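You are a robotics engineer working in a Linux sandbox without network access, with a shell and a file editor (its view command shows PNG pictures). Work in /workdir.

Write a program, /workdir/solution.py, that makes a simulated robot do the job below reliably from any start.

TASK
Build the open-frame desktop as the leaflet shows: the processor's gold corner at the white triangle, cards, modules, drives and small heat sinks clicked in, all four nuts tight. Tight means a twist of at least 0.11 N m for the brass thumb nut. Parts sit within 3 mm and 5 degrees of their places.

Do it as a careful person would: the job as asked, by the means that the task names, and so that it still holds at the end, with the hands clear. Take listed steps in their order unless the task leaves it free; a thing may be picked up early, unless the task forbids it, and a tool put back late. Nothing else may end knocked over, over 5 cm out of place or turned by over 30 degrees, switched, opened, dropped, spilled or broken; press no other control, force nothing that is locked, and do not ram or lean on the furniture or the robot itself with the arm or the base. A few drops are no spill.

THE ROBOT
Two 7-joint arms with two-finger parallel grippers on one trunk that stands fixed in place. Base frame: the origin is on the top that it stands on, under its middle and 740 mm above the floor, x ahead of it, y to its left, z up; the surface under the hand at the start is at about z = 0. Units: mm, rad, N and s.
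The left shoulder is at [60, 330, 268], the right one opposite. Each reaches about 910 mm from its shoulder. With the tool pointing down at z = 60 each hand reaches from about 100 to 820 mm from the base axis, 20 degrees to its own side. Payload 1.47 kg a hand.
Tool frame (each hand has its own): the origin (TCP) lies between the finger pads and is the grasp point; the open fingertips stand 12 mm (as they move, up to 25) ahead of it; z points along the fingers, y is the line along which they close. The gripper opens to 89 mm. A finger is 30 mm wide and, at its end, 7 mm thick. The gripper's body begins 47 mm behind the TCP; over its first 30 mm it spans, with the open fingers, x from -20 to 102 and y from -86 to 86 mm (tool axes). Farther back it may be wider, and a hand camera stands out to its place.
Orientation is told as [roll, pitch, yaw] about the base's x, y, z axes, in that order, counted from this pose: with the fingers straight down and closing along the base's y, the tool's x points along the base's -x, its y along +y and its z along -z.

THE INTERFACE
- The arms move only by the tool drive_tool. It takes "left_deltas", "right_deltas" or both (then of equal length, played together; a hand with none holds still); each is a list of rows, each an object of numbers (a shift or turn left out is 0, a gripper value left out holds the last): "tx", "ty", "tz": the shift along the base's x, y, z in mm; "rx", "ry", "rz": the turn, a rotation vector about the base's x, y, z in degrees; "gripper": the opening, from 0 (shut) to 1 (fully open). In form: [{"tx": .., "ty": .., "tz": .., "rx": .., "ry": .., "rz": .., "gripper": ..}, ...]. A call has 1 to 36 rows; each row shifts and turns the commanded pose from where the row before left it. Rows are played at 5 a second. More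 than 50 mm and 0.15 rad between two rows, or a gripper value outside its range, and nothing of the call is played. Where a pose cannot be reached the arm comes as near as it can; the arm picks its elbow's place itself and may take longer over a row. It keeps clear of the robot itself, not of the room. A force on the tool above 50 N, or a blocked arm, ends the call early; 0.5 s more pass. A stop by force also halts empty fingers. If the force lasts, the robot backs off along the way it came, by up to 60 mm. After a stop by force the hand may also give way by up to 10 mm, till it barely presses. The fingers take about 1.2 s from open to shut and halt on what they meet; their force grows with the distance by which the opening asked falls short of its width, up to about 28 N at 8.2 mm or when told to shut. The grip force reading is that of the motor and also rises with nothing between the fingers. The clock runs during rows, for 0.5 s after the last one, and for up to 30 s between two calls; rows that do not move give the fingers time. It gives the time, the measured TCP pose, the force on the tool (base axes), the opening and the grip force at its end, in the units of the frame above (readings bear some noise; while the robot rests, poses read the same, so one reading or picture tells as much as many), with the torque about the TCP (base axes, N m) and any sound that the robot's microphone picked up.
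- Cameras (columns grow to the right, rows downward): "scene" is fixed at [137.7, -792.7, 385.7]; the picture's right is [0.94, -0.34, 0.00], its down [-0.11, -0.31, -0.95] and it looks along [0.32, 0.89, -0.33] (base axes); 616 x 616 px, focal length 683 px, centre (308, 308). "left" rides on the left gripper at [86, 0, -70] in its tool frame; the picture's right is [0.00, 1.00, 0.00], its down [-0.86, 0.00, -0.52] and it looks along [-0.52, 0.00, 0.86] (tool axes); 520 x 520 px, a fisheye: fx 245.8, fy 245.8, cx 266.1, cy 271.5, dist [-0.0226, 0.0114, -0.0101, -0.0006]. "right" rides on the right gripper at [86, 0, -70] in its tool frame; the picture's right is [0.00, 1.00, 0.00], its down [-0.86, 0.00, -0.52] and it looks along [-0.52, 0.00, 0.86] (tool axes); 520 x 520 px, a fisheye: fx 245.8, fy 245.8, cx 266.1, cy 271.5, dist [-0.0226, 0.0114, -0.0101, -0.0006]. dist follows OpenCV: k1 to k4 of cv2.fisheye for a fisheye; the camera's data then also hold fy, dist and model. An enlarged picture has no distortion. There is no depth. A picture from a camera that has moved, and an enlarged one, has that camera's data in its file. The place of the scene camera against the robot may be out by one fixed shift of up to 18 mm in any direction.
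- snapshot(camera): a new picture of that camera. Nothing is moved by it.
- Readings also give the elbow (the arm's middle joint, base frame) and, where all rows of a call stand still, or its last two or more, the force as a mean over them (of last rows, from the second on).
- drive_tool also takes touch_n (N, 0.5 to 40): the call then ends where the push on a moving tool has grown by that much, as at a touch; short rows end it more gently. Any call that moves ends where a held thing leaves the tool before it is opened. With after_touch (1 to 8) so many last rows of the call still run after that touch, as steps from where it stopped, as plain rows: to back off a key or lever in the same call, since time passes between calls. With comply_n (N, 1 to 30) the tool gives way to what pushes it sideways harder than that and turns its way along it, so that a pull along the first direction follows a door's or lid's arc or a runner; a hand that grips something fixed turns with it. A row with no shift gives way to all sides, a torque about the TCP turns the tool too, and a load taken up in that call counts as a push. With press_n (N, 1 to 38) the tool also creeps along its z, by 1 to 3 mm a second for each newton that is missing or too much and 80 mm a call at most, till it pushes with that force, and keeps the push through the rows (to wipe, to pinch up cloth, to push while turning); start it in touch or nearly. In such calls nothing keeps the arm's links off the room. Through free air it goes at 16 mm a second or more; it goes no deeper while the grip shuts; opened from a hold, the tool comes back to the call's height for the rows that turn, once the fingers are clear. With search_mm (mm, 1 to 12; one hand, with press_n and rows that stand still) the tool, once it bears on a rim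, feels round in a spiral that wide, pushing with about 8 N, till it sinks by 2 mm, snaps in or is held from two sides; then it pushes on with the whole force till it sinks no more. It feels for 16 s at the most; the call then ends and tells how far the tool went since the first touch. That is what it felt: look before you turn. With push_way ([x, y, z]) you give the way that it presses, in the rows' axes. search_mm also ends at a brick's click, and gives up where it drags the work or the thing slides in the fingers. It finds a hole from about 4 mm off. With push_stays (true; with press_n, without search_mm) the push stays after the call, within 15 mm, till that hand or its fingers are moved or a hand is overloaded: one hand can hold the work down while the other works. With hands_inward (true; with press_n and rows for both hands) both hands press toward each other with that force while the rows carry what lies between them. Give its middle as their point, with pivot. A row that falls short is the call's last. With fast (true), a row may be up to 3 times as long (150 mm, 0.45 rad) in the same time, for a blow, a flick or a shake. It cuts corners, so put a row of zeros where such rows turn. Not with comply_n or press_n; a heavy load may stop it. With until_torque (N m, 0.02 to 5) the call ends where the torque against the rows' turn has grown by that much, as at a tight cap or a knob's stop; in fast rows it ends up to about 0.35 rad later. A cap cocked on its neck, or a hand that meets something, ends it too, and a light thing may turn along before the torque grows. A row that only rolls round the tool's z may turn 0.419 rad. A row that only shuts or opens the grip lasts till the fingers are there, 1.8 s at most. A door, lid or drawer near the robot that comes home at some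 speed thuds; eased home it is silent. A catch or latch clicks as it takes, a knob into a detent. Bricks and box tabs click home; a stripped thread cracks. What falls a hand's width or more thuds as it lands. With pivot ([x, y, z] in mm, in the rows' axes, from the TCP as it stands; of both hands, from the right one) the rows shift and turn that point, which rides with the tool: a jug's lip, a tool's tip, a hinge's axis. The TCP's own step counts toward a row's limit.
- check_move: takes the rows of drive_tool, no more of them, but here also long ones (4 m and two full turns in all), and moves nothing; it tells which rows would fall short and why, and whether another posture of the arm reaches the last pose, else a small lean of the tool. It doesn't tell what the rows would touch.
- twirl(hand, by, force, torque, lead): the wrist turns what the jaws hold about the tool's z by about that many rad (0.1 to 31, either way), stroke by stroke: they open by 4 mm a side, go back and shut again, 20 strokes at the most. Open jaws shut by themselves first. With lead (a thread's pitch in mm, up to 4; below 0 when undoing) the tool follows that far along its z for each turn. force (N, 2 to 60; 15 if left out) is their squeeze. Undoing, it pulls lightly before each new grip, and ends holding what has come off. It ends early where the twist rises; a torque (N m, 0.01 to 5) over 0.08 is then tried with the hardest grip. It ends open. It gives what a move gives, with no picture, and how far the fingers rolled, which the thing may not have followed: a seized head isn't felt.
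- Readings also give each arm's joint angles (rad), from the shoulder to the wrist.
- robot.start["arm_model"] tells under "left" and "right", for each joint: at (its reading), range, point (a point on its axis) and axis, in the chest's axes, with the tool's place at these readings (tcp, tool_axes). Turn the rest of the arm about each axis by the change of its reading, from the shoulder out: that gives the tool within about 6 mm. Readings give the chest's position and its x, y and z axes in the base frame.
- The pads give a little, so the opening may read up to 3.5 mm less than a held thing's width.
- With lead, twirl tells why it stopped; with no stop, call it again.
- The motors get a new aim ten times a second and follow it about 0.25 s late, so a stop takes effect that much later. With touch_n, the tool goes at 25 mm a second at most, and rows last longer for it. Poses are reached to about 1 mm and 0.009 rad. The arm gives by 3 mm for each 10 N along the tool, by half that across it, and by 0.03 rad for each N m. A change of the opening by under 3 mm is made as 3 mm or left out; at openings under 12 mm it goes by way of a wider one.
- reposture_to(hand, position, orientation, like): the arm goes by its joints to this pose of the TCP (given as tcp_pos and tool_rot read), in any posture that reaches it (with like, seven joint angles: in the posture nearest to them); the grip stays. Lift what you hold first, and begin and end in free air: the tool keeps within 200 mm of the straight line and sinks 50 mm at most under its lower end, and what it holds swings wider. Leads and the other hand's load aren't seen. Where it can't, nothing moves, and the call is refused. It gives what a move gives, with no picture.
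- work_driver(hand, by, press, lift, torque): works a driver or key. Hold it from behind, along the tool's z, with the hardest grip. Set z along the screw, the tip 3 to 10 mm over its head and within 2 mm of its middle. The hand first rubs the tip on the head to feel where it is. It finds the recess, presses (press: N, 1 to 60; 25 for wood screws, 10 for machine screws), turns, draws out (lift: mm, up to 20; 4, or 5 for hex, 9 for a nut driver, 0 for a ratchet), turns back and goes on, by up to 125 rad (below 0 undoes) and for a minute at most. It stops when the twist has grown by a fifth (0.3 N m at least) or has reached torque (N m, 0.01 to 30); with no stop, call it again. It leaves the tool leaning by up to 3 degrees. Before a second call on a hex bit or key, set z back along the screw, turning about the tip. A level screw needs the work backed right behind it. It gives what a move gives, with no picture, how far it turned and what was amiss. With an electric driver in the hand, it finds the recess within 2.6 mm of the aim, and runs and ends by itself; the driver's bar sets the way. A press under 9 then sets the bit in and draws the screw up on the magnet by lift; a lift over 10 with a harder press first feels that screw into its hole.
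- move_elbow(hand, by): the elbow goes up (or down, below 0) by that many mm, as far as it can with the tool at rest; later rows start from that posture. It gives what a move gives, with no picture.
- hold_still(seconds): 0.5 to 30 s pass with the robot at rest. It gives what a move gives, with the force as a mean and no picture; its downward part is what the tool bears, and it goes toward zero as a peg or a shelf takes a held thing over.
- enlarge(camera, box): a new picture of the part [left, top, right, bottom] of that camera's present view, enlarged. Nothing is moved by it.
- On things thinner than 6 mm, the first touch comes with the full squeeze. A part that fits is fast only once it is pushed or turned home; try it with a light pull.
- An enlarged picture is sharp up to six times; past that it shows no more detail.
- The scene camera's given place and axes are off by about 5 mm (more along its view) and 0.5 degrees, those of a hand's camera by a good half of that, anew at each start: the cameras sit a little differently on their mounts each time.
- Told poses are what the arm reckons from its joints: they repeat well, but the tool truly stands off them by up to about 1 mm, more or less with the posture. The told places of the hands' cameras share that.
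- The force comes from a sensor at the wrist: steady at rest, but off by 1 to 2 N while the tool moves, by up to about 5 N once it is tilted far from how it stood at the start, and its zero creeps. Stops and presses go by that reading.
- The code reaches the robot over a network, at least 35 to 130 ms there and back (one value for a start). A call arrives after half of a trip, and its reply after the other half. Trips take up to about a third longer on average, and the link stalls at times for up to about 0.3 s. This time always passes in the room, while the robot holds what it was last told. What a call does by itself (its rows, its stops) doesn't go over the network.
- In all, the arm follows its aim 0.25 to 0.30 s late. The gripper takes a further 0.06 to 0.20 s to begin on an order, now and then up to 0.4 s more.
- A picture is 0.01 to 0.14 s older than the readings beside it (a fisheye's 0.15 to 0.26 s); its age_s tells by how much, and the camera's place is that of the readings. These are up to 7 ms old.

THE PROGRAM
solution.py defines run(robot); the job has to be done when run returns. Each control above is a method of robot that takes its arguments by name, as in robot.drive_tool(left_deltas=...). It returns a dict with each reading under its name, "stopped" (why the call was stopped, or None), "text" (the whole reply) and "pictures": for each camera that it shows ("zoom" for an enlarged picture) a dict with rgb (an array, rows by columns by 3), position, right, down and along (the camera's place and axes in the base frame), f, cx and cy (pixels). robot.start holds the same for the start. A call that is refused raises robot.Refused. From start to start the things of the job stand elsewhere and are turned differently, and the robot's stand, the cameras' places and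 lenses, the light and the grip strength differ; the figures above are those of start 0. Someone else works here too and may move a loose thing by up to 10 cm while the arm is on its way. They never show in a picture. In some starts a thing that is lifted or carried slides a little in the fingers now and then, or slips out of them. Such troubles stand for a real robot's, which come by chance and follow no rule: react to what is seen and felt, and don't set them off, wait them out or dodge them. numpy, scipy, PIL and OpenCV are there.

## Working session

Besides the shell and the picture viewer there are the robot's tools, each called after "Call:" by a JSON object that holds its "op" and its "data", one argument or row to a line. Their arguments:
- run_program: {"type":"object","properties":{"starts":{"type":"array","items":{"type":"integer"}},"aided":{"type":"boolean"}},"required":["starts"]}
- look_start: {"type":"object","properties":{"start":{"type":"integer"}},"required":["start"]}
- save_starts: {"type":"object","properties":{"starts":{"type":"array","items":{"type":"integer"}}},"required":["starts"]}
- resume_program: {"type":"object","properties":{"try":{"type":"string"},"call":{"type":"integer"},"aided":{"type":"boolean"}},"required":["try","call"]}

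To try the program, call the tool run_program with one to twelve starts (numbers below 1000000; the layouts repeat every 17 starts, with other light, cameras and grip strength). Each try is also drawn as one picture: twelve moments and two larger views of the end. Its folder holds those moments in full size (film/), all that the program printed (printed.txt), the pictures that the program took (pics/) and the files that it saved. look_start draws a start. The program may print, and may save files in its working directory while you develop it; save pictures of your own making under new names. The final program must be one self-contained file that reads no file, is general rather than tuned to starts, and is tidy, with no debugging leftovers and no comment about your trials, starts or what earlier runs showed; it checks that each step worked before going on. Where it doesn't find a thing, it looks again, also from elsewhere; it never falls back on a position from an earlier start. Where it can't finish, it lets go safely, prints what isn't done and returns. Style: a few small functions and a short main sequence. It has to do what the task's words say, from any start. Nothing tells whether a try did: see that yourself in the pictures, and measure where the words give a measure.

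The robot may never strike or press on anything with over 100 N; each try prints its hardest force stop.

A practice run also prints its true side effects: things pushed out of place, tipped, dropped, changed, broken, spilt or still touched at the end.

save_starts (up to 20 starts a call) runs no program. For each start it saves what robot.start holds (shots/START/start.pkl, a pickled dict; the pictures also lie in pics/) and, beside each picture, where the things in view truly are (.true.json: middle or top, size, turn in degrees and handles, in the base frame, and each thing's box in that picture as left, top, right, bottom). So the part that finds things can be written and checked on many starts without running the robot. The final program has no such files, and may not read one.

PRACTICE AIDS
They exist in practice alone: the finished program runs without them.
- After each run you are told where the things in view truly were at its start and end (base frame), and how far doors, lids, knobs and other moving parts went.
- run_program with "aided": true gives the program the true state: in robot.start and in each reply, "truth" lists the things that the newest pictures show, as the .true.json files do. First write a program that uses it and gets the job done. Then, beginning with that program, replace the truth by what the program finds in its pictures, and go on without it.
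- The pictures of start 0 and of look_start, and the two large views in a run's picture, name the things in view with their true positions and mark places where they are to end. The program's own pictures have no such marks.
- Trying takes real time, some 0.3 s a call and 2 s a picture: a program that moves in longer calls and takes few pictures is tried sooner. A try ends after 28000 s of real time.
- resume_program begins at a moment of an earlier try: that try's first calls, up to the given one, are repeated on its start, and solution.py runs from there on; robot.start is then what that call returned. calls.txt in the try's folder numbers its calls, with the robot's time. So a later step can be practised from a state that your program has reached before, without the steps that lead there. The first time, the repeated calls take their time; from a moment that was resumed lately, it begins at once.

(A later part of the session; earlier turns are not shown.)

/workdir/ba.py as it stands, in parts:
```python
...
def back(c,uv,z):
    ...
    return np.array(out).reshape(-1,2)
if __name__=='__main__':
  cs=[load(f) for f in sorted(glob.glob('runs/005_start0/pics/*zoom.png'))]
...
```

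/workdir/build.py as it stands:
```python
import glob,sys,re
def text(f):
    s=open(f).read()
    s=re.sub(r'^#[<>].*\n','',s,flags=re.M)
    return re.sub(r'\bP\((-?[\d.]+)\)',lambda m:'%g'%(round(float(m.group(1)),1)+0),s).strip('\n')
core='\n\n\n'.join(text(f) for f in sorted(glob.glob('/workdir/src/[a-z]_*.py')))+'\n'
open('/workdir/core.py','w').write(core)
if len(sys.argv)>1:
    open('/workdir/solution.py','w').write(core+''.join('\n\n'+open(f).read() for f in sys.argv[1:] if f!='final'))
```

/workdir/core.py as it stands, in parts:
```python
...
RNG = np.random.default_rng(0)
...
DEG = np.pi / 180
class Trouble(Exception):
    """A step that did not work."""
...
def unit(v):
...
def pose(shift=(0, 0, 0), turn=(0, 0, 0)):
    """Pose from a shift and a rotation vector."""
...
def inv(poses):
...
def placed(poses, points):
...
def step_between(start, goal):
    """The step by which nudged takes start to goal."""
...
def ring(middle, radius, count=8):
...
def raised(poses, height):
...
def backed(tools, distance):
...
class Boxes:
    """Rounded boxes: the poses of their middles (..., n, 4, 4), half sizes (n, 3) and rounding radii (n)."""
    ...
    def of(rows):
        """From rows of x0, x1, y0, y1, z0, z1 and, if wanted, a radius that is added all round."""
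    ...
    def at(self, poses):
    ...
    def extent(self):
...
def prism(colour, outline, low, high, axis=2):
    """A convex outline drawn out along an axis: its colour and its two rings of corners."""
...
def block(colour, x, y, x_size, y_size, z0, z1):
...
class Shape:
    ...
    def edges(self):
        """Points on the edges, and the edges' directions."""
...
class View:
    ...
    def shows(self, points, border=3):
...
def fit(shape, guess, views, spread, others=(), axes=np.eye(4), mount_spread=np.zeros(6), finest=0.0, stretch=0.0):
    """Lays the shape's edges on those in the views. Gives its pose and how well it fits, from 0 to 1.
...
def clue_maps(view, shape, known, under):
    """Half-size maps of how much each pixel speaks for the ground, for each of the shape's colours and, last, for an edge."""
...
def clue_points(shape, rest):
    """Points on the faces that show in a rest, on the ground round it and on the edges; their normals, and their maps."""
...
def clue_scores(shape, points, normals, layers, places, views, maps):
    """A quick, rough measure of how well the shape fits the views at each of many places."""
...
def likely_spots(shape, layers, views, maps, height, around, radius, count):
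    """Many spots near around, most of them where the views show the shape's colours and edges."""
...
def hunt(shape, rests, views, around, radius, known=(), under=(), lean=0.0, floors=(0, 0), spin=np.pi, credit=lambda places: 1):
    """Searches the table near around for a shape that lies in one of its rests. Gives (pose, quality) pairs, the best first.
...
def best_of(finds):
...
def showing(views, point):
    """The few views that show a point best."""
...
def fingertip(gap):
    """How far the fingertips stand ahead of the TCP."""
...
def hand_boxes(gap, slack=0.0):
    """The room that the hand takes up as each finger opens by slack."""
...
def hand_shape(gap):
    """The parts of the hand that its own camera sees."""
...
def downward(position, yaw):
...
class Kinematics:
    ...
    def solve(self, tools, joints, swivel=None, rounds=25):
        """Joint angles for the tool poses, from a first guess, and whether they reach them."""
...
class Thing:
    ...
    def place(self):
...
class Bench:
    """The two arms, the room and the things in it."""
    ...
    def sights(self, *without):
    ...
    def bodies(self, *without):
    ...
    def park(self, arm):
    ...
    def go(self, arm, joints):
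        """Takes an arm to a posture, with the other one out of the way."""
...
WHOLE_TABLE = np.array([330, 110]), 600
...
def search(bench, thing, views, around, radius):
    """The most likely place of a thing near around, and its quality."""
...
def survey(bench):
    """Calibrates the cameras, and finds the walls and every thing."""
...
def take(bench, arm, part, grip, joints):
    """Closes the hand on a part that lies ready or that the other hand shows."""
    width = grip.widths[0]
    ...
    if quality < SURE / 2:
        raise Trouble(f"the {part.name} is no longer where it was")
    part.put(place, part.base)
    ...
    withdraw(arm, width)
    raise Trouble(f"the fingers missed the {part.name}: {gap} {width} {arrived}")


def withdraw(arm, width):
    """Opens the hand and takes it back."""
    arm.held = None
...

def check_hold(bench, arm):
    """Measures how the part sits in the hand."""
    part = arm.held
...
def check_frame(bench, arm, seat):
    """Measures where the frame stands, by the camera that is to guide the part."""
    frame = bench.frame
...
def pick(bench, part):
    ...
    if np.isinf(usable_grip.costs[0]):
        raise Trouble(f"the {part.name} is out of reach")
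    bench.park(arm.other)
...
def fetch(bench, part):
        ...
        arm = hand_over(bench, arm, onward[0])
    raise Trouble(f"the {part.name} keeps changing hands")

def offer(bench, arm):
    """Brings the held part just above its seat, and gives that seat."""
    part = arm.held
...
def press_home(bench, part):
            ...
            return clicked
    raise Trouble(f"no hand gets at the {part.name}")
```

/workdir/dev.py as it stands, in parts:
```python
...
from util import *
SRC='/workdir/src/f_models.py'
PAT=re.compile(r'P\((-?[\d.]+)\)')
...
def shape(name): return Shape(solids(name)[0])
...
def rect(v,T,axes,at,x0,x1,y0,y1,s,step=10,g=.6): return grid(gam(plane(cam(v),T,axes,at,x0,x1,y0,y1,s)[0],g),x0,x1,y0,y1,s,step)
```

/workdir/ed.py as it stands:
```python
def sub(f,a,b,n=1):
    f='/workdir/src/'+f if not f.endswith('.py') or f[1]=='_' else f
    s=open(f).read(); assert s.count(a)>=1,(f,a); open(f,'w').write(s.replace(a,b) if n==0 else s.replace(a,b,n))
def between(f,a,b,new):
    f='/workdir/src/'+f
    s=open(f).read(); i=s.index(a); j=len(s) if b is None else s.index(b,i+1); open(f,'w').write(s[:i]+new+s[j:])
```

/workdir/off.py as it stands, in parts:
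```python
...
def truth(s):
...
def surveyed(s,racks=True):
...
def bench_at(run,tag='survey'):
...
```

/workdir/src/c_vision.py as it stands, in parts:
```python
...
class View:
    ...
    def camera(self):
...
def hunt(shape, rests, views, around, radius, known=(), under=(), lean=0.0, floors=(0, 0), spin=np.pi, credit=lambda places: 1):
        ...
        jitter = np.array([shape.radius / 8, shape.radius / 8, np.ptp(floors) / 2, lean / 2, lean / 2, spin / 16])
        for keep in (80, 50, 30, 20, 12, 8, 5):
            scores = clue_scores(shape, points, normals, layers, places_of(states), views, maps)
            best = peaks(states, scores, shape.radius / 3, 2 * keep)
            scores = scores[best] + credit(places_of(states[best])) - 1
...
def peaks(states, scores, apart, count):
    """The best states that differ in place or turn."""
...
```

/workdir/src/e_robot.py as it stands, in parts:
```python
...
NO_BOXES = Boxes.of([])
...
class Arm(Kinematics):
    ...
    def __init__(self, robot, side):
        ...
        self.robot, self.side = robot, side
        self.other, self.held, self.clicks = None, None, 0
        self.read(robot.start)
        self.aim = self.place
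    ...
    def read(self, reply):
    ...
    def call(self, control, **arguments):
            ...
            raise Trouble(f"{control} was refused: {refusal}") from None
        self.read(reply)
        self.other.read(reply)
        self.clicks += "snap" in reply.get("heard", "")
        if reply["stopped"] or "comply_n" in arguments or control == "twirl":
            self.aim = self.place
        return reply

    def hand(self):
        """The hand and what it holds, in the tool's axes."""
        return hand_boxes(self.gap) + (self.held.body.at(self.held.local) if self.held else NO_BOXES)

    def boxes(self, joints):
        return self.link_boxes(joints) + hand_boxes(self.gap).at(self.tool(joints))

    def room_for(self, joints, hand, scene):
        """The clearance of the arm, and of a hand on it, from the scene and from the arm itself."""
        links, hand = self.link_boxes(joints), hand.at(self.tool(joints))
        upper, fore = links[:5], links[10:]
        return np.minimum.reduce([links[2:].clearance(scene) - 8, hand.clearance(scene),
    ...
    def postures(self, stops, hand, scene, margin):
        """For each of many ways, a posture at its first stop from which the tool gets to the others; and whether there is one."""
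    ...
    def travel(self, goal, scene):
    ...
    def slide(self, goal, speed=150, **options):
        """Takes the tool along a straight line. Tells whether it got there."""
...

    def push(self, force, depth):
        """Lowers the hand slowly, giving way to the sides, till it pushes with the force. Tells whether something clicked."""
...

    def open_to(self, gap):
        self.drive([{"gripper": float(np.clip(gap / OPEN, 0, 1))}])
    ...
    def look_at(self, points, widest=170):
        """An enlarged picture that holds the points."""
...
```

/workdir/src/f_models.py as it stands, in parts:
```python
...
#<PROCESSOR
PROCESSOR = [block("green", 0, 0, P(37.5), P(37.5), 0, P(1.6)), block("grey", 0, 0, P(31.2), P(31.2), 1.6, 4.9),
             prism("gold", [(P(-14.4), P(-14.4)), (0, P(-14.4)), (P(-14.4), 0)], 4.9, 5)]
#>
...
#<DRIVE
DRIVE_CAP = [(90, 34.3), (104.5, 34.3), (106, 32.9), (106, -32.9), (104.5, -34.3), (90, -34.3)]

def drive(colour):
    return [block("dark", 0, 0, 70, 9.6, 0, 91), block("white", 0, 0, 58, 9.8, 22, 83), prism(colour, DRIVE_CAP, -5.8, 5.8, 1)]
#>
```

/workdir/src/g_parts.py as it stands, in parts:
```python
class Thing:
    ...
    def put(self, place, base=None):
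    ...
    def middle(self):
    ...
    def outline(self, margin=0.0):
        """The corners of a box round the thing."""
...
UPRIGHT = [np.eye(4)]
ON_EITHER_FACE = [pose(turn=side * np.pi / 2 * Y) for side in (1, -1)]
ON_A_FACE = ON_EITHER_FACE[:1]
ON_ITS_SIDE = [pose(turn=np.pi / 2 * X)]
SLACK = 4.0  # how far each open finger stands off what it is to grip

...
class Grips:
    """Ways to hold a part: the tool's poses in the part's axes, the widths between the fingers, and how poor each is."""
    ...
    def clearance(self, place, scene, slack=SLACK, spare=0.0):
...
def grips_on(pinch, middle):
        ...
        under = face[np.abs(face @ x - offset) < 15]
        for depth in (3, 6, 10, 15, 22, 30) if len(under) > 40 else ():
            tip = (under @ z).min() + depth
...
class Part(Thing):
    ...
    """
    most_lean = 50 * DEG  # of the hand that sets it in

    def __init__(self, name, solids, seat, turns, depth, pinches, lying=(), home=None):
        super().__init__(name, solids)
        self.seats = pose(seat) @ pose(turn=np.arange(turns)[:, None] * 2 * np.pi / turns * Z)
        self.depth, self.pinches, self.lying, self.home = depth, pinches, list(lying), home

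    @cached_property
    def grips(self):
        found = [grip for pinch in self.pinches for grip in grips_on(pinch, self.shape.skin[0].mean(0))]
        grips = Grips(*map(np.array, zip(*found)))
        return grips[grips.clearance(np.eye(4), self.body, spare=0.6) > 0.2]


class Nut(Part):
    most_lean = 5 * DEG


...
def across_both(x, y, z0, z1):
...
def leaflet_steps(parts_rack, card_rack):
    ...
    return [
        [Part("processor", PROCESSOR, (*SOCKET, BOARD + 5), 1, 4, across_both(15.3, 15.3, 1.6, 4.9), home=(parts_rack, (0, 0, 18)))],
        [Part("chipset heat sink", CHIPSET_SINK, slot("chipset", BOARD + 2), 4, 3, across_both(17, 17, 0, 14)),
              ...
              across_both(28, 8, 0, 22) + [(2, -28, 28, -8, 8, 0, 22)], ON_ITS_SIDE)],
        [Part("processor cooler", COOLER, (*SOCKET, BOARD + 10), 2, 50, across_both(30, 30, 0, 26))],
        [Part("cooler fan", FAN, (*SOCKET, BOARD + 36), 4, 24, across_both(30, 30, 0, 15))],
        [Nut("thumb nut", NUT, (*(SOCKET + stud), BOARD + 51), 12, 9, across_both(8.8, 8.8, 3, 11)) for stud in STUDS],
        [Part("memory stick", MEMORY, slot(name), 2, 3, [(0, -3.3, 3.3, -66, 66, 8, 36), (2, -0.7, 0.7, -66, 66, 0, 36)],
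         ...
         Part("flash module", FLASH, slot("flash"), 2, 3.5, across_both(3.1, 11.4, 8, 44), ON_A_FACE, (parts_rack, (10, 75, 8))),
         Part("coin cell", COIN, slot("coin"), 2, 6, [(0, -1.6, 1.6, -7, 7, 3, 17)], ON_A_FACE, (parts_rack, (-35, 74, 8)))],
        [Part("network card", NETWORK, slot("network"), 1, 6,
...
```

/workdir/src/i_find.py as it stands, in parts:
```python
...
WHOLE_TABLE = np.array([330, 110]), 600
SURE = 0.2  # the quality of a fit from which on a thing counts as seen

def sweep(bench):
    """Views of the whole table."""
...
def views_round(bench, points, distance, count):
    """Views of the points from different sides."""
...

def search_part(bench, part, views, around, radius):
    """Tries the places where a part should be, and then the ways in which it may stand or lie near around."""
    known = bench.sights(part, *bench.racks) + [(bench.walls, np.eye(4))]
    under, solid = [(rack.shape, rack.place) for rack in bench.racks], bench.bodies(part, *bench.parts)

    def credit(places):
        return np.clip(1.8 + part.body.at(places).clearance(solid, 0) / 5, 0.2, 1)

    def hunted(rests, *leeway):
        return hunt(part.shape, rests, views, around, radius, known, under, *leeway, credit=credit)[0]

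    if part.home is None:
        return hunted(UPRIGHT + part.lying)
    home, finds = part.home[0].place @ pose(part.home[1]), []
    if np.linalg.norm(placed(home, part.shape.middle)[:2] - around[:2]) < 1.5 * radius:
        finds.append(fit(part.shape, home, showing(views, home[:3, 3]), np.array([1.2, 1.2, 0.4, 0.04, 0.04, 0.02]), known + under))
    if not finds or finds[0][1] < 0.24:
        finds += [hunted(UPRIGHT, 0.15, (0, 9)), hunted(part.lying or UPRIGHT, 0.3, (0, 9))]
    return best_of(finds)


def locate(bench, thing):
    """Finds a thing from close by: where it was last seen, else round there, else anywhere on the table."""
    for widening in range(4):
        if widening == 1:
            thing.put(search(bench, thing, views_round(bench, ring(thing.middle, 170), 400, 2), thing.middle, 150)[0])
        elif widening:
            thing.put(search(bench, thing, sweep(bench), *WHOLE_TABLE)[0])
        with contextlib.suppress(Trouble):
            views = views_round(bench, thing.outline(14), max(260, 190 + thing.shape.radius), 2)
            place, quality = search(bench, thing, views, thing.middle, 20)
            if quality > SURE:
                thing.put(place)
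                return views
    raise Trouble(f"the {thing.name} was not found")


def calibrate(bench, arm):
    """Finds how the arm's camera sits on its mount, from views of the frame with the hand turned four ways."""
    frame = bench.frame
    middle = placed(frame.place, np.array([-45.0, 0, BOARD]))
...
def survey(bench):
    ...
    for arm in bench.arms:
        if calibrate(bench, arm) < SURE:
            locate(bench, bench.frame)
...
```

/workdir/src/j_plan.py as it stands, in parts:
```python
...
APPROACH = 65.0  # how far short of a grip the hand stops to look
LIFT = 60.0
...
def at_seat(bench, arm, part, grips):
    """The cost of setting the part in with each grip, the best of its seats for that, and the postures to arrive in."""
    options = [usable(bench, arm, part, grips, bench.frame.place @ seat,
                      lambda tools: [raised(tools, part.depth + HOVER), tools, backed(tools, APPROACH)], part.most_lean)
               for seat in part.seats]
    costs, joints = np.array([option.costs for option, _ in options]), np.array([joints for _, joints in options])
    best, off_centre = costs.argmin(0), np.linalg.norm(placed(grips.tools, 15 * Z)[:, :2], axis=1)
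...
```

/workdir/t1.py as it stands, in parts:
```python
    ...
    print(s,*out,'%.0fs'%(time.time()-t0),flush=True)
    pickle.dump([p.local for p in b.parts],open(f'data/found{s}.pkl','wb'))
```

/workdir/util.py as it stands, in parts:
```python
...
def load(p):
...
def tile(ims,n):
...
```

View /workdir/v/a.png

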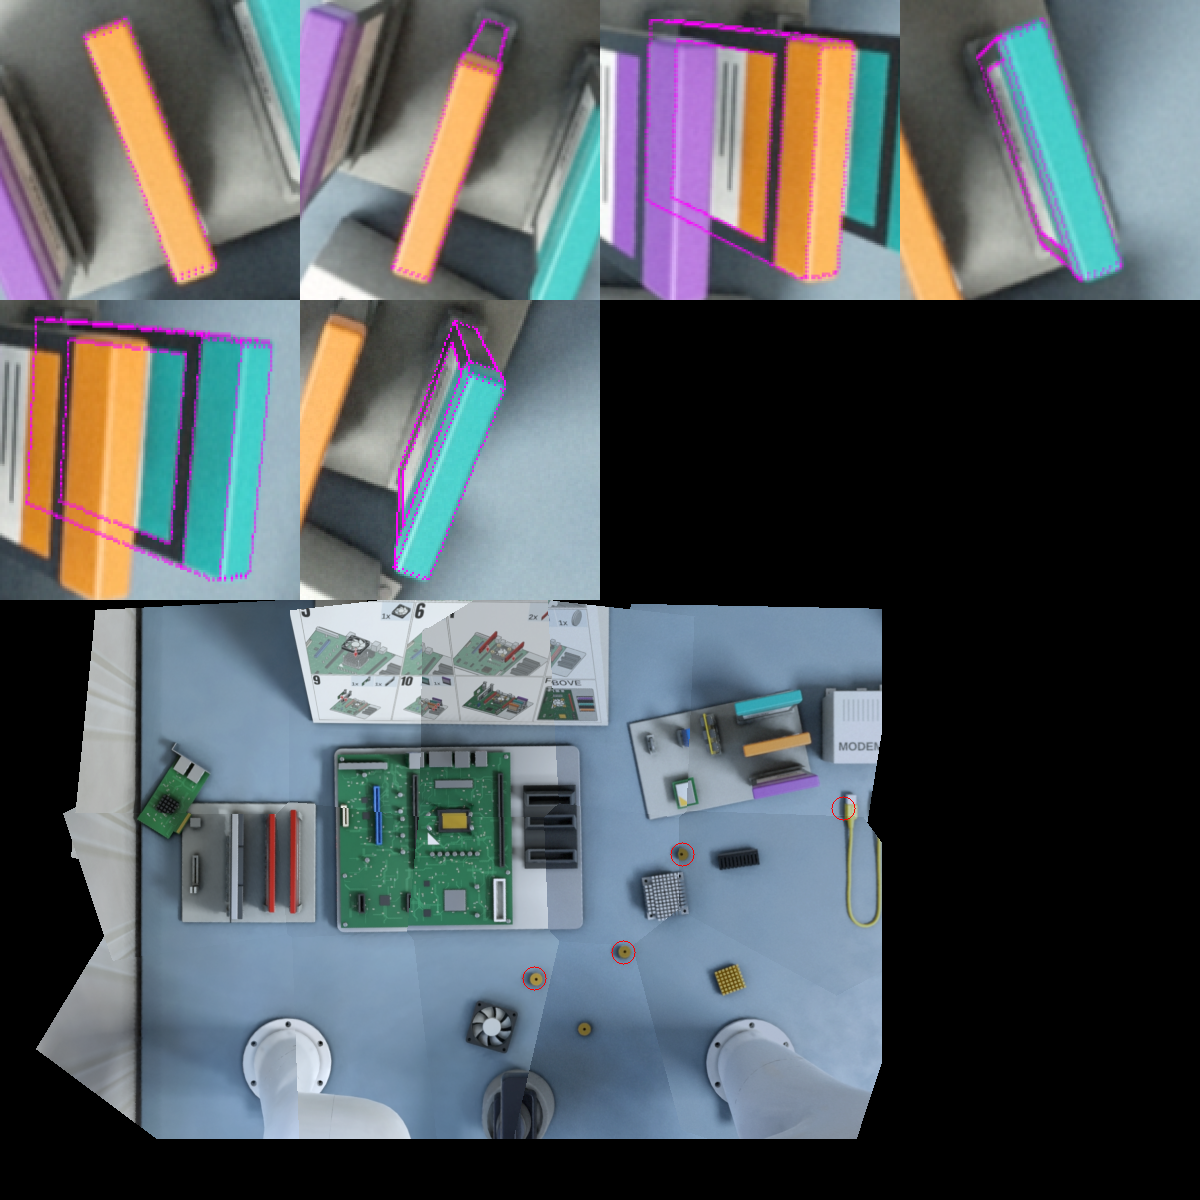

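```bash
cd /workdir; export OMP_NUM_THREADS=1 OPENBLAS_NUM_THREADS=1; cat > t8.py <<'E'
from off import *
import core
b,V=surveyed(3); F=pickle.load(open(f'data/found3.pkl','rb'))
for p,l in zip(b.parts,F): p.local=l
p=b.parts[8]; o,q=search(b,p,V,np.array([108,-95]),20); print(o[:3,3],q)
known = b.sights(p, *b.racks) + [(b.walls, np.eye(4))]; under=[(r.shape,r.place) for r in b.racks]
maps=[clue_maps(v,p.shape,known,under) for v in V]; pts,nor,lay=clue_points(p.shape,np.eye(4))
for P in [o]+[x.place for x in b.parts[5:9]]:
    print(P[:3,3].round(),clue_scores(p.shape,pts,nor,lay,P[None],V,maps).round(2),[clue_scores(p.shape,pts,nor,lay,P[None],[v],[m])[0].round(1) for v,m in zip(V,maps) if v.shows(P[:3,3],20)])
sp=likely_spots(p.shape,lay,V,maps,8,*WHOLE_TABLE,24000); print((np.linalg.norm(sp-o[:2,3],axis=1)<8).sum(),len(np.unique(sp[np.linalg.norm(sp-o[:2,3],axis=1)<8],axis=0)))
H=np.histogram2d(*sp.T,bins=[np.arange(-300,1000,100),np.arange(-500,800,100)])[0].astype(int); print(H)
save('v/a.png',tile([cv2.resize(v.rgb,(300,300)) for v in V if v.shows(o[:3,3],20)],4))
E
python3 t8.py; cat o1.txt o2.txt | sort -n | tail -n +5
```

```text
[ 1.08207395e+02 -9.39508713e+01 -9.69800397e-02] 0.8018547012630509
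[108. -94.  -0.] [1.88] [np.float64(1.9), np.float64(1.7)]
[ 357. -235.   -0.] [0.29] [np.float64(0.1), np.float64(-0.1), np.float64(0.8), np.float64(0.2), np.float64(0.2), np.float64(0.5)]
[ 216. -151.   -0.] [0.08] [np.float64(0.1), np.float64(0.0)]
[179. -24.  -1.] [0.09] [np.float64(0.4), np.float64(-0.2), np.float64(0.1), np.float64(0.0)]
[ 422. -465.   -0.] [1.78] [np.float64(1.7), np.float64(1.7)]
312 22
[[   0    0    0    0    0    0    0    0    0    0    0    0]
 [   0    0    0    0    0    0    0    0    0    0    0    0]
 [   0    4    5    0    2    3   37   51    0    0   72    0]
 [   0    0    6    3   87   90    8   37    1    1  278    0]
 [   0   38  155  120  618   91    0    8   72    1  455    0]
 [ 520   11   38  157   12    7    2   66  730  674  612    0]
 [1101  239  375   66    8    0    0  138 1585 2075  727    0]
 [ 943 1031  402  263    7    1    1  128 1074  969  650    0]
 [1365 1584 1210  321  191  252  357  457   33   35  364    0]
 [  72   17    3    0    0    0    0  349  123    0  349    0]
 [   0    1    0    0    0    0    0   29    2    0   31    0]
 [   0    0    0    0    0    0    0    0    0    0    0    0]]
4 pro 49 chi 68 reg 63 coo 75 fan 54 thu 76 thu 75 thu 75 thu 75 mem 44 mem 56 pow 37 fla 61 coi 40 net 68 gra 67 ora 32 tea 42 pur 29/29/29 63s
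```

```bash
cd /workdir; export OMP_NUM_THREADS=1 OPENBLAS_NUM_THREADS=1; pkill -f t1.py; python3 - <<'E'
from ed import *
sub('f_models.py','''    return [block("dark", 0, 0, 70, 9.6, 0, 91), block("white", 0, 0, 58, 9.8, 22, 83), prism(colour, DRIVE_CAP, -5.8, 5.8, 1)]''',
'''    return [block("dark", 0, 0, 70, 9.6, 0, 91), block("white", 0, 0, 58, 9.8, 22, 68), block(colour, 0, 0, 58, 9.8, 68, 83),
            prism(colour, DRIVE_CAP, -5.8, 5.8, 1)]''')
sub('c_vision.py','peaks(states, scores, shape.radius / 3, 2 * keep)','peaks(states, scores, max(shape.radius / 3, radius / 40), 2 * keep)')
sub('c_vision.py','for keep in (80, 50, 30, 20, 12, 8, 5):','for keep in (80, 50, 30, 20, 14, 10, 7):')
E
python3 build.py; cat > t8.py <<'E'
from off import *
b,V=surveyed(3); F=pickle.load(open(f'data/found3.pkl','rb'))
for p,l in zip(b.parts,F): p.local=l
p=b.parts[18]; ims=[]
W=sorted([v for v in V if v.shows(p.middle,10)],key=lambda v:-abs(unit(v.camera[:3,3]-p.middle)@p.place[:3,1]))
for v in W[:3]: ims.append(rect(v,p.place,[0,2],4.9*np.sign((v.camera[:3,3]-p.middle)@p.place[:3,1]),-45,45,0,112,4,10,.8))
save('v/a.png',tile(ims,3))
for s in range(17):
    T={t['name']:t for t in truth(s)}; b,_=surveyed(s)
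    print(s,round(T['processor']['yaw']-np.arctan2(*b.racks[0].place[1::-1,0])/DEG),end=' | ')
print(T['processor'])
E
python3 t8.py
```

```text
0 0 | 1 0 | 2 0 | 3 0 | 4 1 | 5 0 | 6 0 | 7 0 | 8 0 | 9 0 | 10 0 | 11 0 | 12 -1 | 13 0 | 14 0 | 15 0 | 16 0 | {'name': 'processor', 'centre': [445.0, -160.0, 20.0], 'size': [38.0, 38.0, 5.0], 'yaw': -92.0, 'tilt': 0, 'foot_top_z': [18.0, 23.0]}
```

View /workdir/v/a.png

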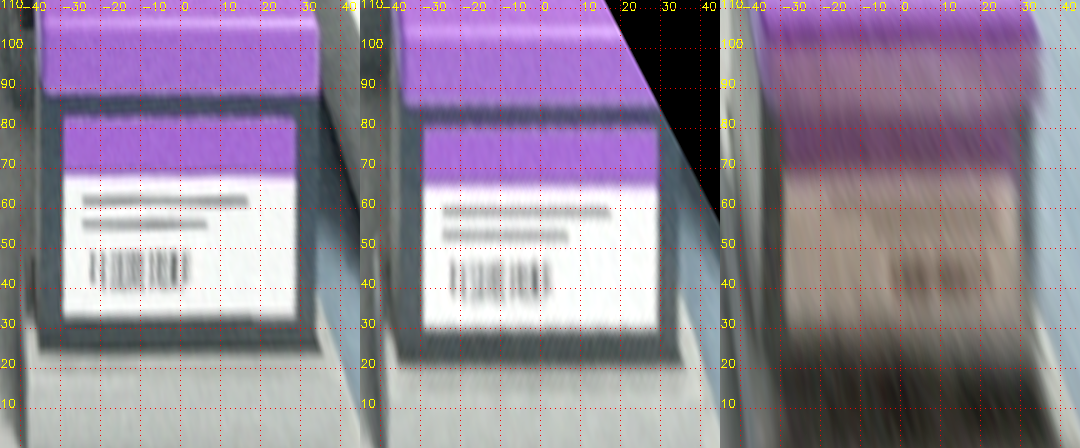

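```bash
cd /workdir; export OMP_NUM_THREADS=1 OPENBLAS_NUM_THREADS=1; python3 - <<'E'
from ed import *
sub('f_models.py','block("white", 0, 0, 58, 9.8, 22, 68), block(colour, 0, 0, 58, 9.8, 68, 83)','block("white", 0, 0, 59, 9.8, 31, 67), block(colour, 0, 0, 59, 9.8, 67, 82)')
sub('f_models.py','[(90, 34.3), (104.5, 34.3), (106, 32.9), (106, -32.9), (104.5, -34.3), (90, -34.3)]','[(89.5, 34.3), (104.5, 34.3), (106, 32.9), (106, -32.9), (104.5, -34.3), (89.5, -34.3)]')

# ---- arm
sub('e_robot.py','''        self.other, self.held, self.clicks = None, None, 0
''','''        self.other, self.held, self.held_gap, self.clicks = None, None, 0.0, 0
''')
between('e_robot.py','        self.read(reply)\n        self.other.read','    def hand(self)','''        self.read(reply)
        self.other.read(reply)
        self.clicks += "snap" in reply.get("heard", "")
        if reply["stopped"] or control == "twirl":
            self.aim = self.place
        for arm in (self, self.other):
            if arm.held and arm.gap < arm.held_gap / 2:
                raise Trouble(f"the {arm.lose().name} slipped out of the fingers")
        return reply

    def lose(self):
        """Takes note that the held part now lies somewhere below the hand."""
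        part, self.held = self.held, None
        part.put(raised(part.place, -part.outline()[:, 2].min()))
        part.strayed = True
        return part

''')
between('e_robot.py','    def push(self','    def open_to','''    def lower(self, depth, speed=12):
        """Lowers the hand till it touches something. Tells whether it did."""
        return not self.slide(raised(self.aim, -depth), speed, touch_n=4)

    def press(self, force):
        """Pushes straight down in small steps, till something clicks, gives way or bears the force; then eases off."""
        clicks, start, idle = self.clicks, self.place, self.force
        for _ in range(14):
            push, drift = self.force - idle, step_between(start, self.place)[:3]
            if self.clicks > clicks or push[2] > force - 1.5 or drift[2] < -3:
                break
            step = np.r_[np.clip(0.1 * push[:2] - 0.7 * drift[:2], -1, 1), -min(2, 0.3 * (force - push[2]))]
            self.slide(pose(step) @ self.aim)
        self.slide(self.place, speed=30)

''')

# ---- parts
sub('g_parts.py','''SLACK = 4.0''','''TUMBLED = UPRIGHT + ON_EITHER_FACE + [pose(turn=quarters * np.pi / 2 * X) for quarters in (1, 2, 3)]
SLACK = 4.0''')
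sub('g_parts.py','(3, 6, 10, 15, 22, 30)','(3, 6, 8, 11, 15, 22, 30)')
between('g_parts.py','    most_lean = 50','    @cached_property','''    most_lean = 50 * DEG  # of the hand that sets it in
    rolls = ()  # by which that hand then turns

    def __init__(self, name, solids, seat, turns, depth, pinches, lying=(), home=None, clicks=True):
        super().__init__(name, solids)
        self.seats = pose(seat) @ pose(turn=np.arange(turns)[:, None] * 2 * np.pi / turns * Z)
        self.depth, self.pinches, self.lying, self.home, self.clicks = depth, pinches, list(lying), home, clicks
        self.stretch = 0.003 + 0.5 / self.shape.radius
        self.strayed = self.done = False

    @property
    def entered(self):
        """The height above its seat under which the part is surely past the rim."""
        return max(1.5, self.depth / 3)

''')
sub('g_parts.py','''    most_lean = 5 * DEG
''','''    most_lean, rolls, entered = 5 * DEG, (1.5, 3.0), 7.0
''')
sub('g_parts.py','home=(parts_rack, (0, 0, 18)))],','''
              home=(parts_rack, (0, 0, 18)), clicks=False)],''')
sub('g_parts.py','1.6, 4.9), \n','1.6, 4.9),\n')
sub('g_parts.py','across_both(30, 30, 0, 26))','across_both(30, 30, 0, 26), clicks=False)')
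sub('g_parts.py','across_both(30, 30, 0, 15))','across_both(30, 30, 0, 15), clicks=False)')
sub('g_parts.py','[(0, -1.6, 1.6, -7, 7, 3, 17)], ON_A_FACE','''
              [(0, -1.6, 1.6, -7, 7, 3, 17), (1, -1.6, 1.6, -10, 10, 7, 13), (2, -1.6, 1.6, -3, 3, 0, 20)], ON_A_FACE''')
sub('g_parts.py','2, 6, \n','2, 6,\n')

# ---- finding
sub('i_find.py','SURE = 0.2 ','SURE = 0.24 ')
between('i_find.py','def search_part','def calibrate','''def search_part(bench, part, views, around, radius):
    """Tries the places where a part should be, and then the ways in which it may stand or lie near around."""
    grounds = [*bench.racks, bench.frame] if part.strayed else bench.racks
    known, under = bench.sights(part, *grounds) + [(bench.walls, np.eye(4))], [(ground.shape, ground.place) for ground in grounds]
    solid, finds = bench.bodies(part, *bench.parts), []

    def credit(places):
        return np.clip(1.8 + part.body.at(places).clearance(solid, 0) / 5, 0.2, 1)

    def hunted(rests, *leeway):
        return hunt(part.shape, rests, views, around, radius, known, under, *leeway, credit=credit)[0]

    def tried(place, spread):
        return fit(part.shape, place, showing(views, placed(place, part.shape.middle)), np.array(spread), known + under)

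    if part.local is not None and radius < 50:
        finds.append(tried(part.place, [2, 2, 1, 0.03, 0.03, 0.04]))
    if part.home and np.linalg.norm(placed(part.home[0].place, np.array(part.home[1]))[:2] - around[:2]) < 1.5 * radius:
        finds.append(tried(part.home[0].place @ pose(part.home[1]), [1.2, 1.2, 0.4, 0.04, 0.04, 0.02]))
        if finds[-1][1] > SURE and not part.strayed:
            return finds[-1]
    if part.strayed:
        finds += [hunted([rest], 0.5, floors) for rest in TUMBLED for floors in ((0, 9), (10, 45))]
    elif part.home:
        finds += [hunted(UPRIGHT, 0.15, (0, 9)), hunted(part.lying or UPRIGHT, 0.3, (0, 9))]
    else:
        finds.append(hunted(UPRIGHT + part.lying, 0, (0, 0), np.pi / len(part.seats)))
    return best_of(finds)


def locate(bench, thing):
    """Finds a thing from close by: where it was last seen, else round there, else anywhere on the table."""
    best = (thing.place, 0.0), []
    for widening in range(4):
        with contextlib.suppress(Trouble):
            if widening == 1:
                thing.put(search(bench, thing, views_round(bench, ring(thing.middle, 170), 400, 2), thing.middle, 150)[0])
            elif widening:
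                thing.put(search(bench, thing, sweep(bench), *WHOLE_TABLE)[0])
            views = views_round(bench, thing.outline(14), max(260, 190 + thing.shape.radius), 2)
            best = max(best, (search(bench, thing, views, thing.middle, 22), views), key=lambda found: found[0][1])
        (place, quality), views = best
        if quality > SURE - 0.025 * widening:
            thing.put(place)
            return views
    thing.put(place)
    raise Trouble(f"the {thing.name} was not found")


''')
sub('i_find.py','if quality > SURE:\n        frame.put','if quality > 0.2:\n        frame.put')
sub('i_find.py','if calibrate(bench, arm) < SURE:','if calibrate(bench, arm) < 0.2:')

# ---- planning
sub('j_plan.py','''    options = [usable(bench, arm, part, grips, bench.frame.place @ seat,
                      lambda tools: [raised(tools, part.depth + HOVER), tools, backed(tools, APPROACH)], part.most_lean)
               for seat in part.seats]
''','''    def stops(tools):
        return [raised(tools, part.depth + HOVER), tools, backed(tools, APPROACH), *(tools @ pose(turn=roll * Z) for roll in part.rolls)]

    options = [usable(bench, arm, part, grips, bench.frame.place @ seat, stops, part.most_lean) for seat in part.seats]
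''')
E
cat > src/k_work.py <<'E'
# ---------------------------------------------------------------- handling parts

def measure(thing, view, spread, wide, others, axes=np.eye(4), stretch=0.0):
    """A thing's pose and quality of fit in one view: within spread of the expected one, unless it fits far better within wide."""
    def fitted(guess, leeway):
        return fit(thing.shape, guess, [view], np.array(leeway), others, axes, stretch=stretch)

    near, far = fitted(thing.place, spread), fitted(fitted(thing.place, wide)[0], spread)
    return far if far[1] > 1.3 * near[1] + 0.03 else near


def take(bench, arm, part, grip, joints):
    """Closes the hand on a part that lies ready or that the other hand shows."""
    width, expected = grip.widths[0], part.middle
    arm.open_to(width + 2 * SLACK)
    arm.travel(joints, bench.scene(arm))
    others = bench.sights(part) + [(hand_shape(round(arm.other.gap)), arm.other.place)]
    height = 1.5 if arm.other.held else 0.4
    place, quality = measure(part, arm.look_at(part.outline(8)), [1.5, 1.5, height, 0.015, 0.015, 0.03],
                             [4, 4, 2 * height, 0.03, 0.03, 0.08], others, stretch=part.stretch)
    if quality < 0.1 or np.linalg.norm(placed(place, part.shape.middle) - expected) > 7:
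        raise Trouble(f"the {part.name} is no longer where it was")
    part.put(place, part.base)
    tool = place @ grip.tools[0]
    arrived = arm.slide(backed(tool, 45), speed=80) and arm.slide(tool, speed=20, touch_n=5)
    if arrived or np.linalg.norm(step_between(arm.place, tool)[:3]) < 1.5:
        arm.open_to(0)
        if max(0.25, width - 4) < arm.gap < width + 4.5:
            arm.held, arm.held_gap = part, arm.gap
            part.put(arm.place @ inv(grip.tools[0]), arm)
            return
    withdraw(arm, max(width, arm.gap - SLACK))
    raise Trouble(f"the fingers missed the {part.name}")


def withdraw(arm, width):
    """Opens the hand and takes it back."""
    arm.held = None
    arm.open_to(width + 2 * SLACK)
    arm.slide(backed(arm.place, APPROACH), speed=100)


def check_hold(bench, arm):
    """Measures how the part sits in the hand."""
    part = arm.held
    view = arm.look_at(part.outline(6))
    part.put(measure(part, view, [0.8, 0.4, 1.5, 0.012, 0.05, 0.012], [4, 0.4, 4, 0.012, 0.15, 0.012],
                     bench.sights(part), arm.place, part.stretch)[0], arm)


def check_frame(bench, arm, seat):
    """Measures where the frame stands, by the camera that is to guide the part."""
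    frame = bench.frame
    points = frame.shape.edges[0]
    view = arm.look_at(placed(frame.place, points[np.linalg.norm(points - seat[:3, 3], axis=1) < 75]), 115)
    frame.put(measure(frame, view, [1.2, 1.2, 0.6, 0.003, 0.003, 0.005], [4, 4, 0.6, 0.003, 0.003, 0.02], bench.sights(frame))[0])


def pick(bench, part):
    """Finds the part and lifts it."""
    locate(bench, part)
    arm, (grip, *_) = choose(bench, part, [(arm, at_pick(bench, arm, part, part.grips)[0]) for arm in bench.arms])
    usable_grip, joints = at_pick(bench, arm, part, grip)
    if np.isinf(usable_grip.costs[0]):
        raise Trouble(f"the {part.name} is out of reach")
    bench.park(arm.other)
    take(bench, arm, part, grip, joints[0])
    arm.slide(raised(arm.place, 15), speed=25)
    arm.slide(raised(arm.aim, LIFT - 15), speed=80)


def held_grip(arm):
    return Grips(inv(arm.held.local)[None], np.array([arm.gap + 1]), np.zeros(1))


def hand_over(bench, giver, grip):
    part = giver.held
    give_joints, take_joints = meeting(bench, giver, part, grip)
    bench.go(giver, give_joints)
    check_hold(bench, giver)
    take(bench, giver.other, part, grip, take_joints)
    withdraw(giver, giver.gap)


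def regrip(bench, part):
    """Passes the part from hand to hand till it is held so that it can go in."""
    for _ in range(4):
        arm = part.base
        check_hold(bench, arm)
        _, (_, *onward) = choose(bench, part, [(arm, held_grip(arm))])
        if not onward:
            return
        hand_over(bench, arm, onward[0])
    raise Trouble(f"the {part.name} keeps changing hands")


def lay_down(bench, arm):
    """Puts what the hand holds on a free spot of the table."""
    part, hand, scene = arm.held, arm.hand(), bench.scene(arm, parked=True)
    spots = pose(RNG.uniform((170, -350, 0), (480, 550, 0), (400, 3)))
    spots = spots[np.argsort(-Boxes.of([(-30, 30, -30, 30, 45, 50)]).at(spots).clearance(scene, 90).round())[:40]]
    reach = (hand.poses[:, 2, 3] + hand.extent()[:, 2]).max()
    tools = spots @ downward(reach * Z, RNG.uniform(-np.pi, np.pi, len(spots)))
    joints, found = arm.postures([raised(tools, 25), tools], hand, scene, 15)
    if not found.any():
        raise Trouble(f"there is no room to put the {part.name} down")
    bench.go(arm, joints[found.argmax()])
    arm.lower(40)
    withdraw(arm, arm.lose().grips.widths.max())


# ---------------------------------------------------------------- setting parts in

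def height_above(bench, part, seat):
    return placed(inv(bench.frame.place @ seat), part.place[:3, 3])[2]


def offer(bench, arm):
    """Brings the held part just above its seat, and gives that seat."""
    part = arm.held
    _, (seat,), (joints,) = at_seat(bench, arm, part, held_grip(arm))
    bench.go(arm, joints)
    for height in (8, 3):
        check_hold(bench, arm)
        check_frame(bench, arm, seat)
        arm.slide(raised(bench.frame.place @ seat, part.depth + height) @ inv(part.local), speed=3 * height, touch_n=4)
    return seat


def feel_in(bench, arm, seat):
    """Lowers the held part into its seat, and feels for the mouth if it lands on the rim."""
    part, clicks = arm.held, arm.clicks
    for searches in range(3):
        if searches:
            arm.drive([{"tz": 0}] * 5, press_n=10, push_way=[0, 0, -1], search_mm=1.5 + searches)
        arm.lower(height_above(bench, part, seat) + 8)
        if arm.clicks > clicks or height_above(bench, part, seat) < part.entered:
            return
    arm.slide(raised(arm.place, part.depth + HOVER - height_above(bench, part, seat)), speed=30)
    raise Trouble(f"the {part.name} does not go in")


def screw_down(bench, arm, part, seat):
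    """Turns a nut down till it is tight. Tells whether it got so on its seat."""
    start, arm.held = arm.place, None
    for _ in range(6):
        reply = arm.call("twirl", hand=arm.side, by=16, lead=0.7, torque=0.16)
        if "torque" in (reply["stopped"] or ""):
            return height_above(bench, part, seat) < 3
        arm.slide(raised(start, arm.place[2, 3] - start[2, 3] - 0.3))
    return False


def press_home(bench, part):
    """Presses on the part with shut fingertips. Tells whether it clicked."""
    top = placed(part.place, part.shape.high * Z)
    tools = downward(top + (fingertip(0) + 5) * Z, np.arctan2(*part.place[1::-1, 0]) + np.arange(0, 360, 15) * DEG)
    crossing = np.abs(tools[:, :3, 0] @ part.place[:3, 0])
    for arm in sorted(bench.arms, key=lambda arm: np.linalg.norm(arm.place[:3, 3] - top)):
        scene = bench.scene(arm, part, parked=True)
        joints, found = arm.postures([raised(tools, 25), tools], hand_boxes(0), scene, 5)
        found &= (hand_boxes(0).at(raised(tools, -8)).clearance(scene) > 2) & (crossing > 0.6)
        if found.any():
            best, clicks = np.argmin(np.where(found, np.abs(joints - arm.joints).max(1) - 3 * crossing, np.inf)), arm.clicks
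            arm.open_to(0)
            bench.go(arm, joints[best])
            if arm.slide(tools[best], speed=40) and arm.lower(22):
                arm.press(42)
            arm.slide(raised(arm.place, 35), speed=60)
            return arm.clicks > clicks
    raise Trouble(f"no hand gets at the {part.name}")


def set_in(bench, arm):
    """Sets the held part into its seat, makes it fast and lets go."""
    part, clicks = arm.held, arm.clicks
    seat, width = offer(bench, arm), arm.gap
    feel_in(bench, arm, seat)
    if isinstance(part, Nut):
        part.done = screw_down(bench, arm, part, seat)
    elif part.clicks:
        if arm.clicks == clicks:
            arm.press(26)
        part.done = arm.clicks > clicks
    else:
        arm.press(9)
        part.done = height_above(bench, part, seat) < 2.5
    part.put(bench.frame.place @ seat, bench.frame)
    withdraw(arm, width)
    if part.clicks and not isinstance(part, Nut):
        part.done = part.done or press_home(bench, part) or press_home(bench, part)
    if not part.done:
        part.strayed = True
        raise Trouble(f"the {part.name} is not home")


def install(bench, part):
    """Gets a part into its place, taking it up again from wherever a failed attempt has left it."""
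    failures = 0
    for _ in range(7):
        try:
            if not isinstance(part.base, Arm):
                pick(bench, part)
            regrip(bench, part)
            set_in(bench, part.base)
            return
        except Trouble as trouble:
            print(f"{part.name}: {trouble}")
            failures = failures + 1 if isinstance(part.base, Arm) else 0
        if failures > 1:
            with contextlib.suppress(Trouble):
                lay_down(bench, part.base)
E
python3 build.py; cat > t8.py <<'E'
from off import *
np.set_printoptions(linewidth=200,precision=2,suppress=True)
b=bench_at('014_start12'); a=b.arms[0]; J=np.array([0.7,-0.57,0.02,2.92,0.0,0.8,-0.15]); T=a.tool(J)
for roll in (1.5,2.5,3.0):
    j,ok=a.solve(T@pose(turn=roll*Z),J,rounds=8); print(roll,j,ok,a.room_for(j,NO_BOXES,b.scene(a,parked=True)))
print(a.limits, a.room_for(np.array([1.09,-0.61,-0.42,2.91,-0.33,0.84,-2.41]),NO_BOXES,b.scene(a,parked=True)))
E
python3 t8.py; (python3 t1.py 0 2 4 6 8 10 12 14 16 > o1.txt 2>&1 &) ; (python3 t1.py 3 5 7 9 11 13 15 1 > o2.txt 2>&1 &)
```

```text
1.5 [ 0.98 -0.59 -0.29  2.91 -0.24  0.82 -1.47] True 6.210553757557705
2.5 [ 1.16 -0.63 -0.5   2.91 -0.39  0.85 -2.35] True -16.185021375623705
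3.0 [ 1.24 -0.66 -0.59  2.9  -0.47  0.88 -2.79] True -27.54221652560412
[[-3.05 -2.02 -3.05 -0.05 -3.05 -1.66 -3.05]
 [ 3.05  2.06  3.05  3.16  3.05  3.11  3.05]] -7.702287864944495
```

```bash
cd /workdir; export OMP_NUM_THREADS=1 OPENBLAS_NUM_THREADS=1; python3 - <<'E'
from ed import *
sub('k_work.py','''    withdraw(arm, arm.lose().grips.widths.max())
''','''    arm.lose()
    withdraw(arm, arm.gap + 20)
''')
sub('k_work.py','part, hand, scene = arm.held, arm.hand(), bench.scene(arm, parked=True)','hand, scene = arm.hand(), bench.scene(arm, parked=True)')
sub('k_work.py','no room to put the {part.name} down','no room to put the {arm.held.name} down')
between('k_work.py','def screw_down','def press_home','''def screw_down(arm, height):
    """Turns a nut down from a height above its seat. Tells whether it got tight there."""
    start = arm.place
    for _ in range(6):
        reply = arm.call("twirl", hand=arm.side, by=16, lead=0.7, torque=0.16)
        sunk = start[2, 3] - arm.place[2, 3]
        if "torque" in (reply["stopped"] or ""):
            return height - sunk < 3
        arm.slide(raised(start, -sunk - 0.3))
    return False


''')
between('k_work.py','    feel_in(bench, arm, seat)\n    if isinstance','    if not part.done:','''    feel_in(bench, arm, seat)
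    if arm.clicks == clicks:
        arm.press(part.push)
    height, arm.held = height_above(bench, part, seat), None
    part.put(bench.frame.place @ seat, bench.frame)
    part.done = screw_down(arm, height) if isinstance(part, Nut) else arm.clicks > clicks if part.clicks else height < 2.5
    withdraw(arm, width)
    if part.clicks:
        part.done = part.done or press_home(bench, part) or press_home(bench, part)
''')
sub('k_work.py','arm.press(part.push)','arm.press(26 if part.clicks else 7)')
sub('g_parts.py','across_both(8.8, 8.8, 3, 11))','across_both(8.8, 8.8, 3, 11), clicks=False)')
E
cat > src/l_main.py <<'E'
def is_covered(bench, part):
    """Tells whether another part lies on this one."""
    return any(part.body.at(raised(part.place, 15)).clearance(other.body.at(other.place)) < 0
               and other.middle[2] > part.middle[2] for other in bench.parts if other is not part)


def run(robot):
    bench = Bench(robot)
    try:
        survey(bench)
        for step in bench.steps:
            for part in sorted(step, key=lambda part: is_covered(bench, part)):
                install(bench, part)
            if not all(part.done for part in step):
                break
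    except Trouble as trouble:
        print(trouble)
    for arm in bench.arms:
        with contextlib.suppress(Trouble):
            if arm.held:
                lay_down(bench, arm)
            bench.park(arm)
    undone = [part.name for part in bench.parts if not part.done]
    print("Not done: " + ", ".join(undone) if undone else "The desktop is built.")
E
python3 build.py; cat > t7.py <<'E'
from off import *
import time,sys
def g(p,place,grip): t=place@grip.tools[0]; return 'w%.0f l%.0f'%(grip.widths[0],np.arccos(-t[2,2].clip(-1,1))/DEG)
def found(s):
    B,_=surveyed(s)
    for p,l in zip(B.parts,pickle.load(open(f'data/found{s}.pkl','rb'))): p.local=l
    B.unknown = Boxes.of([(195, 400, -40, 200, 0, 60)]).at(B.racks[0].place)
    return B
if __name__=='__main__':
  cache={}
  for s in map(int,sys.argv[2:]):
    B=found(s); o=[]; t00=time.time()
    for p in [p for step in B.steps for p in sorted(step,key=lambda p:is_covered(B,p))]:
        if p.name in cache: p.grips=cache[p.name]
        if p.local is not None and (sys.argv[1]=='all' or any(k in p.name for k in sys.argv[1].split(','))):
            t0=time.time(); cache[p.name]=G=p.grips; d=''
            try:
                arm,ch=choose(B,p,[(a,at_pick(B,a,p,G)[0]) for a in B.arms]); grip=ch[0]; d=arm.side[0].upper()+g(p,p.place,grip)+' c%.1f'%grip.costs[0]
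                while len(ch)>1:
                    arm.held=p; p.base=arm; p.local=inv(grip.tools[0]); meeting(B,arm,p,ch[1]); arm.held=None; arm=arm.other; arm.held=p; p.base=arm; p.local=inv(ch[1].tools[0])
                    ch[1].costs[:]=0; arm,ch=choose(B,p,[(arm,ch[1])]); grip=ch[0]; d+='>'+arm.side[0].upper()+'w%.0f'%grip.widths[0]
                    if len(d)>40: break
                c,seat,_=at_seat(B,arm,p,grip); d+=' %s c%.1f'%(g(p,seat[0],grip).split()[1],c[0])
            except Trouble as e: d+='FAIL '+str(e)[:12]
            for a in B.arms: a.held=None
            o.append('%s[%s]'%(p.name.split()[-1 if 'nut' in p.name or 'cooler' in p.name else 0][:3],d))
        p.put(B.frame.place@p.seats[0],B.frame)
    print(s,*o,'%.0fs'%(time.time()-t00),flush=True)
E
sleep 420; cat o1.txt o2.txt | sort -n
```

```text
0 pro 52 chi 61 reg 64 coo 77 fan 57 thu 80 thu 79 thu 76 thu 73 mem 41 mem 51 pow 62 fla 49 coi 46 net 46 gra 67 ora 43 tea 55 pur 49 55s
2 pro 48 chi 65 reg 54 coo 76 fan 65 thu 77 thu 77 thu 76 thu 71 mem 34 mem 42 pow 37 fla 71 coi 42 net 44 gra 63 ora 34 tea 57 pur 44 47s
3 pro 50 chi 49 reg 71 coo 77 fan 53 thu 80 thu 79 thu 77 thu 73 mem 39 mem 47 pow 34 fla 54 coi 37 net 55 gra 70 ora 29/39 tea 27/43 pur 41 49s
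4 pro 49 chi 68 reg 61 coo 76 fan 54 thu 76 thu 76 thu 74 thu 74 mem 40 mem 56 pow 38 fla 63 coi 41 net 68 gra 64 ora 35 tea 50 pur 43 59s
5 pro 50 chi 66 reg 54 coo 81 fan 60 thu 77 thu 77 thu 79 thu 76 mem 58 mem 49 pow 58 fla 55 coi 46 net 42 gra 66 ora 33 tea 54 pur 43 47s
6 pro 53 chi 66 reg 54 coo 84 fan 54 thu 82 thu 77 thu 75 thu 72 mem 40 mem 42 pow 39 fla 67 coi 51 net 39 gra 23/43 ora 38 tea 44 pur 46 74s
7 pro 53 chi 68 reg 66 coo 80 fan 56 thu 85 thu 79 thu 77 thu 76 mem 44 mem 46 pow 63 fla 47 coi 53 net 51 gra 67 ora 39 tea 48 pur 43 71s
8 pro 55 chi 65 reg 58 coo 67 fan 58 thu 82 thu 77 thu 73 thu 69 mem 49 mem 59 pow 25/25/25 fla 49 coi 39 net 45 gra 68 ora 41 tea 56 pur 33 48s
9 pro 45 chi 59 reg 69 coo 64 fan 60 thu 79 thu 78 thu 75 thu 70 mem 51 mem 53 pow 63 fla 57 coi 39 net 60 gra 67 ora 39 tea 48 pur 40 62s
10 pro 51 chi 62 reg 58 coo 78 fan 59 thu 78 thu 75 thu 73 thu 71 mem 41 mem 48 pow 33 fla 46 coi 52 net 34 gra 62 ora 36 tea 52 pur 41 42s
11 pro 54 chi 60 reg 52 coo 76 fan 45 thu 76 thu 75 thu 72 thu 68 mem 40 mem 44 pow 32 fla 47 coi 47 net 48 gra 70 ora 39 tea 48 pur 42 48s
12 pro 53 chi 57 reg 59 coo 77 fan 60 thu 79 thu 78 thu 78 thu 70 mem 32 mem 43 pow 37 fla 62 coi 58 net 50 gra 53 ora 37 tea 47 pur 48 51s
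13 pro 51 chi 57 reg 59 coo 78 fan 56 thu 81 thu 79 thu 78 thu 74 mem 46 mem 47 pow 59 fla 56 coi 45 net 54 gra 72 ora 51 tea 52 pur 46 61s
14 pro 48 chi 67 reg 63 coo 75 fan 55 thu 78 thu 70 thu 71 thu 67 mem 38 mem 41 pow 59 fla 51 coi 31/31 net 48 gra 57 ora 38 tea 45 pur 37 60s
15 pro 52 chi 65 reg 63 coo 74 fan 57 thu 76 thu 76 thu 73 thu 71 mem 47 mem 51 pow 29/29/29 fla 48 coi 50 net 18/17/43 gra 70 ora 45 tea 55 pur 36 81s
```

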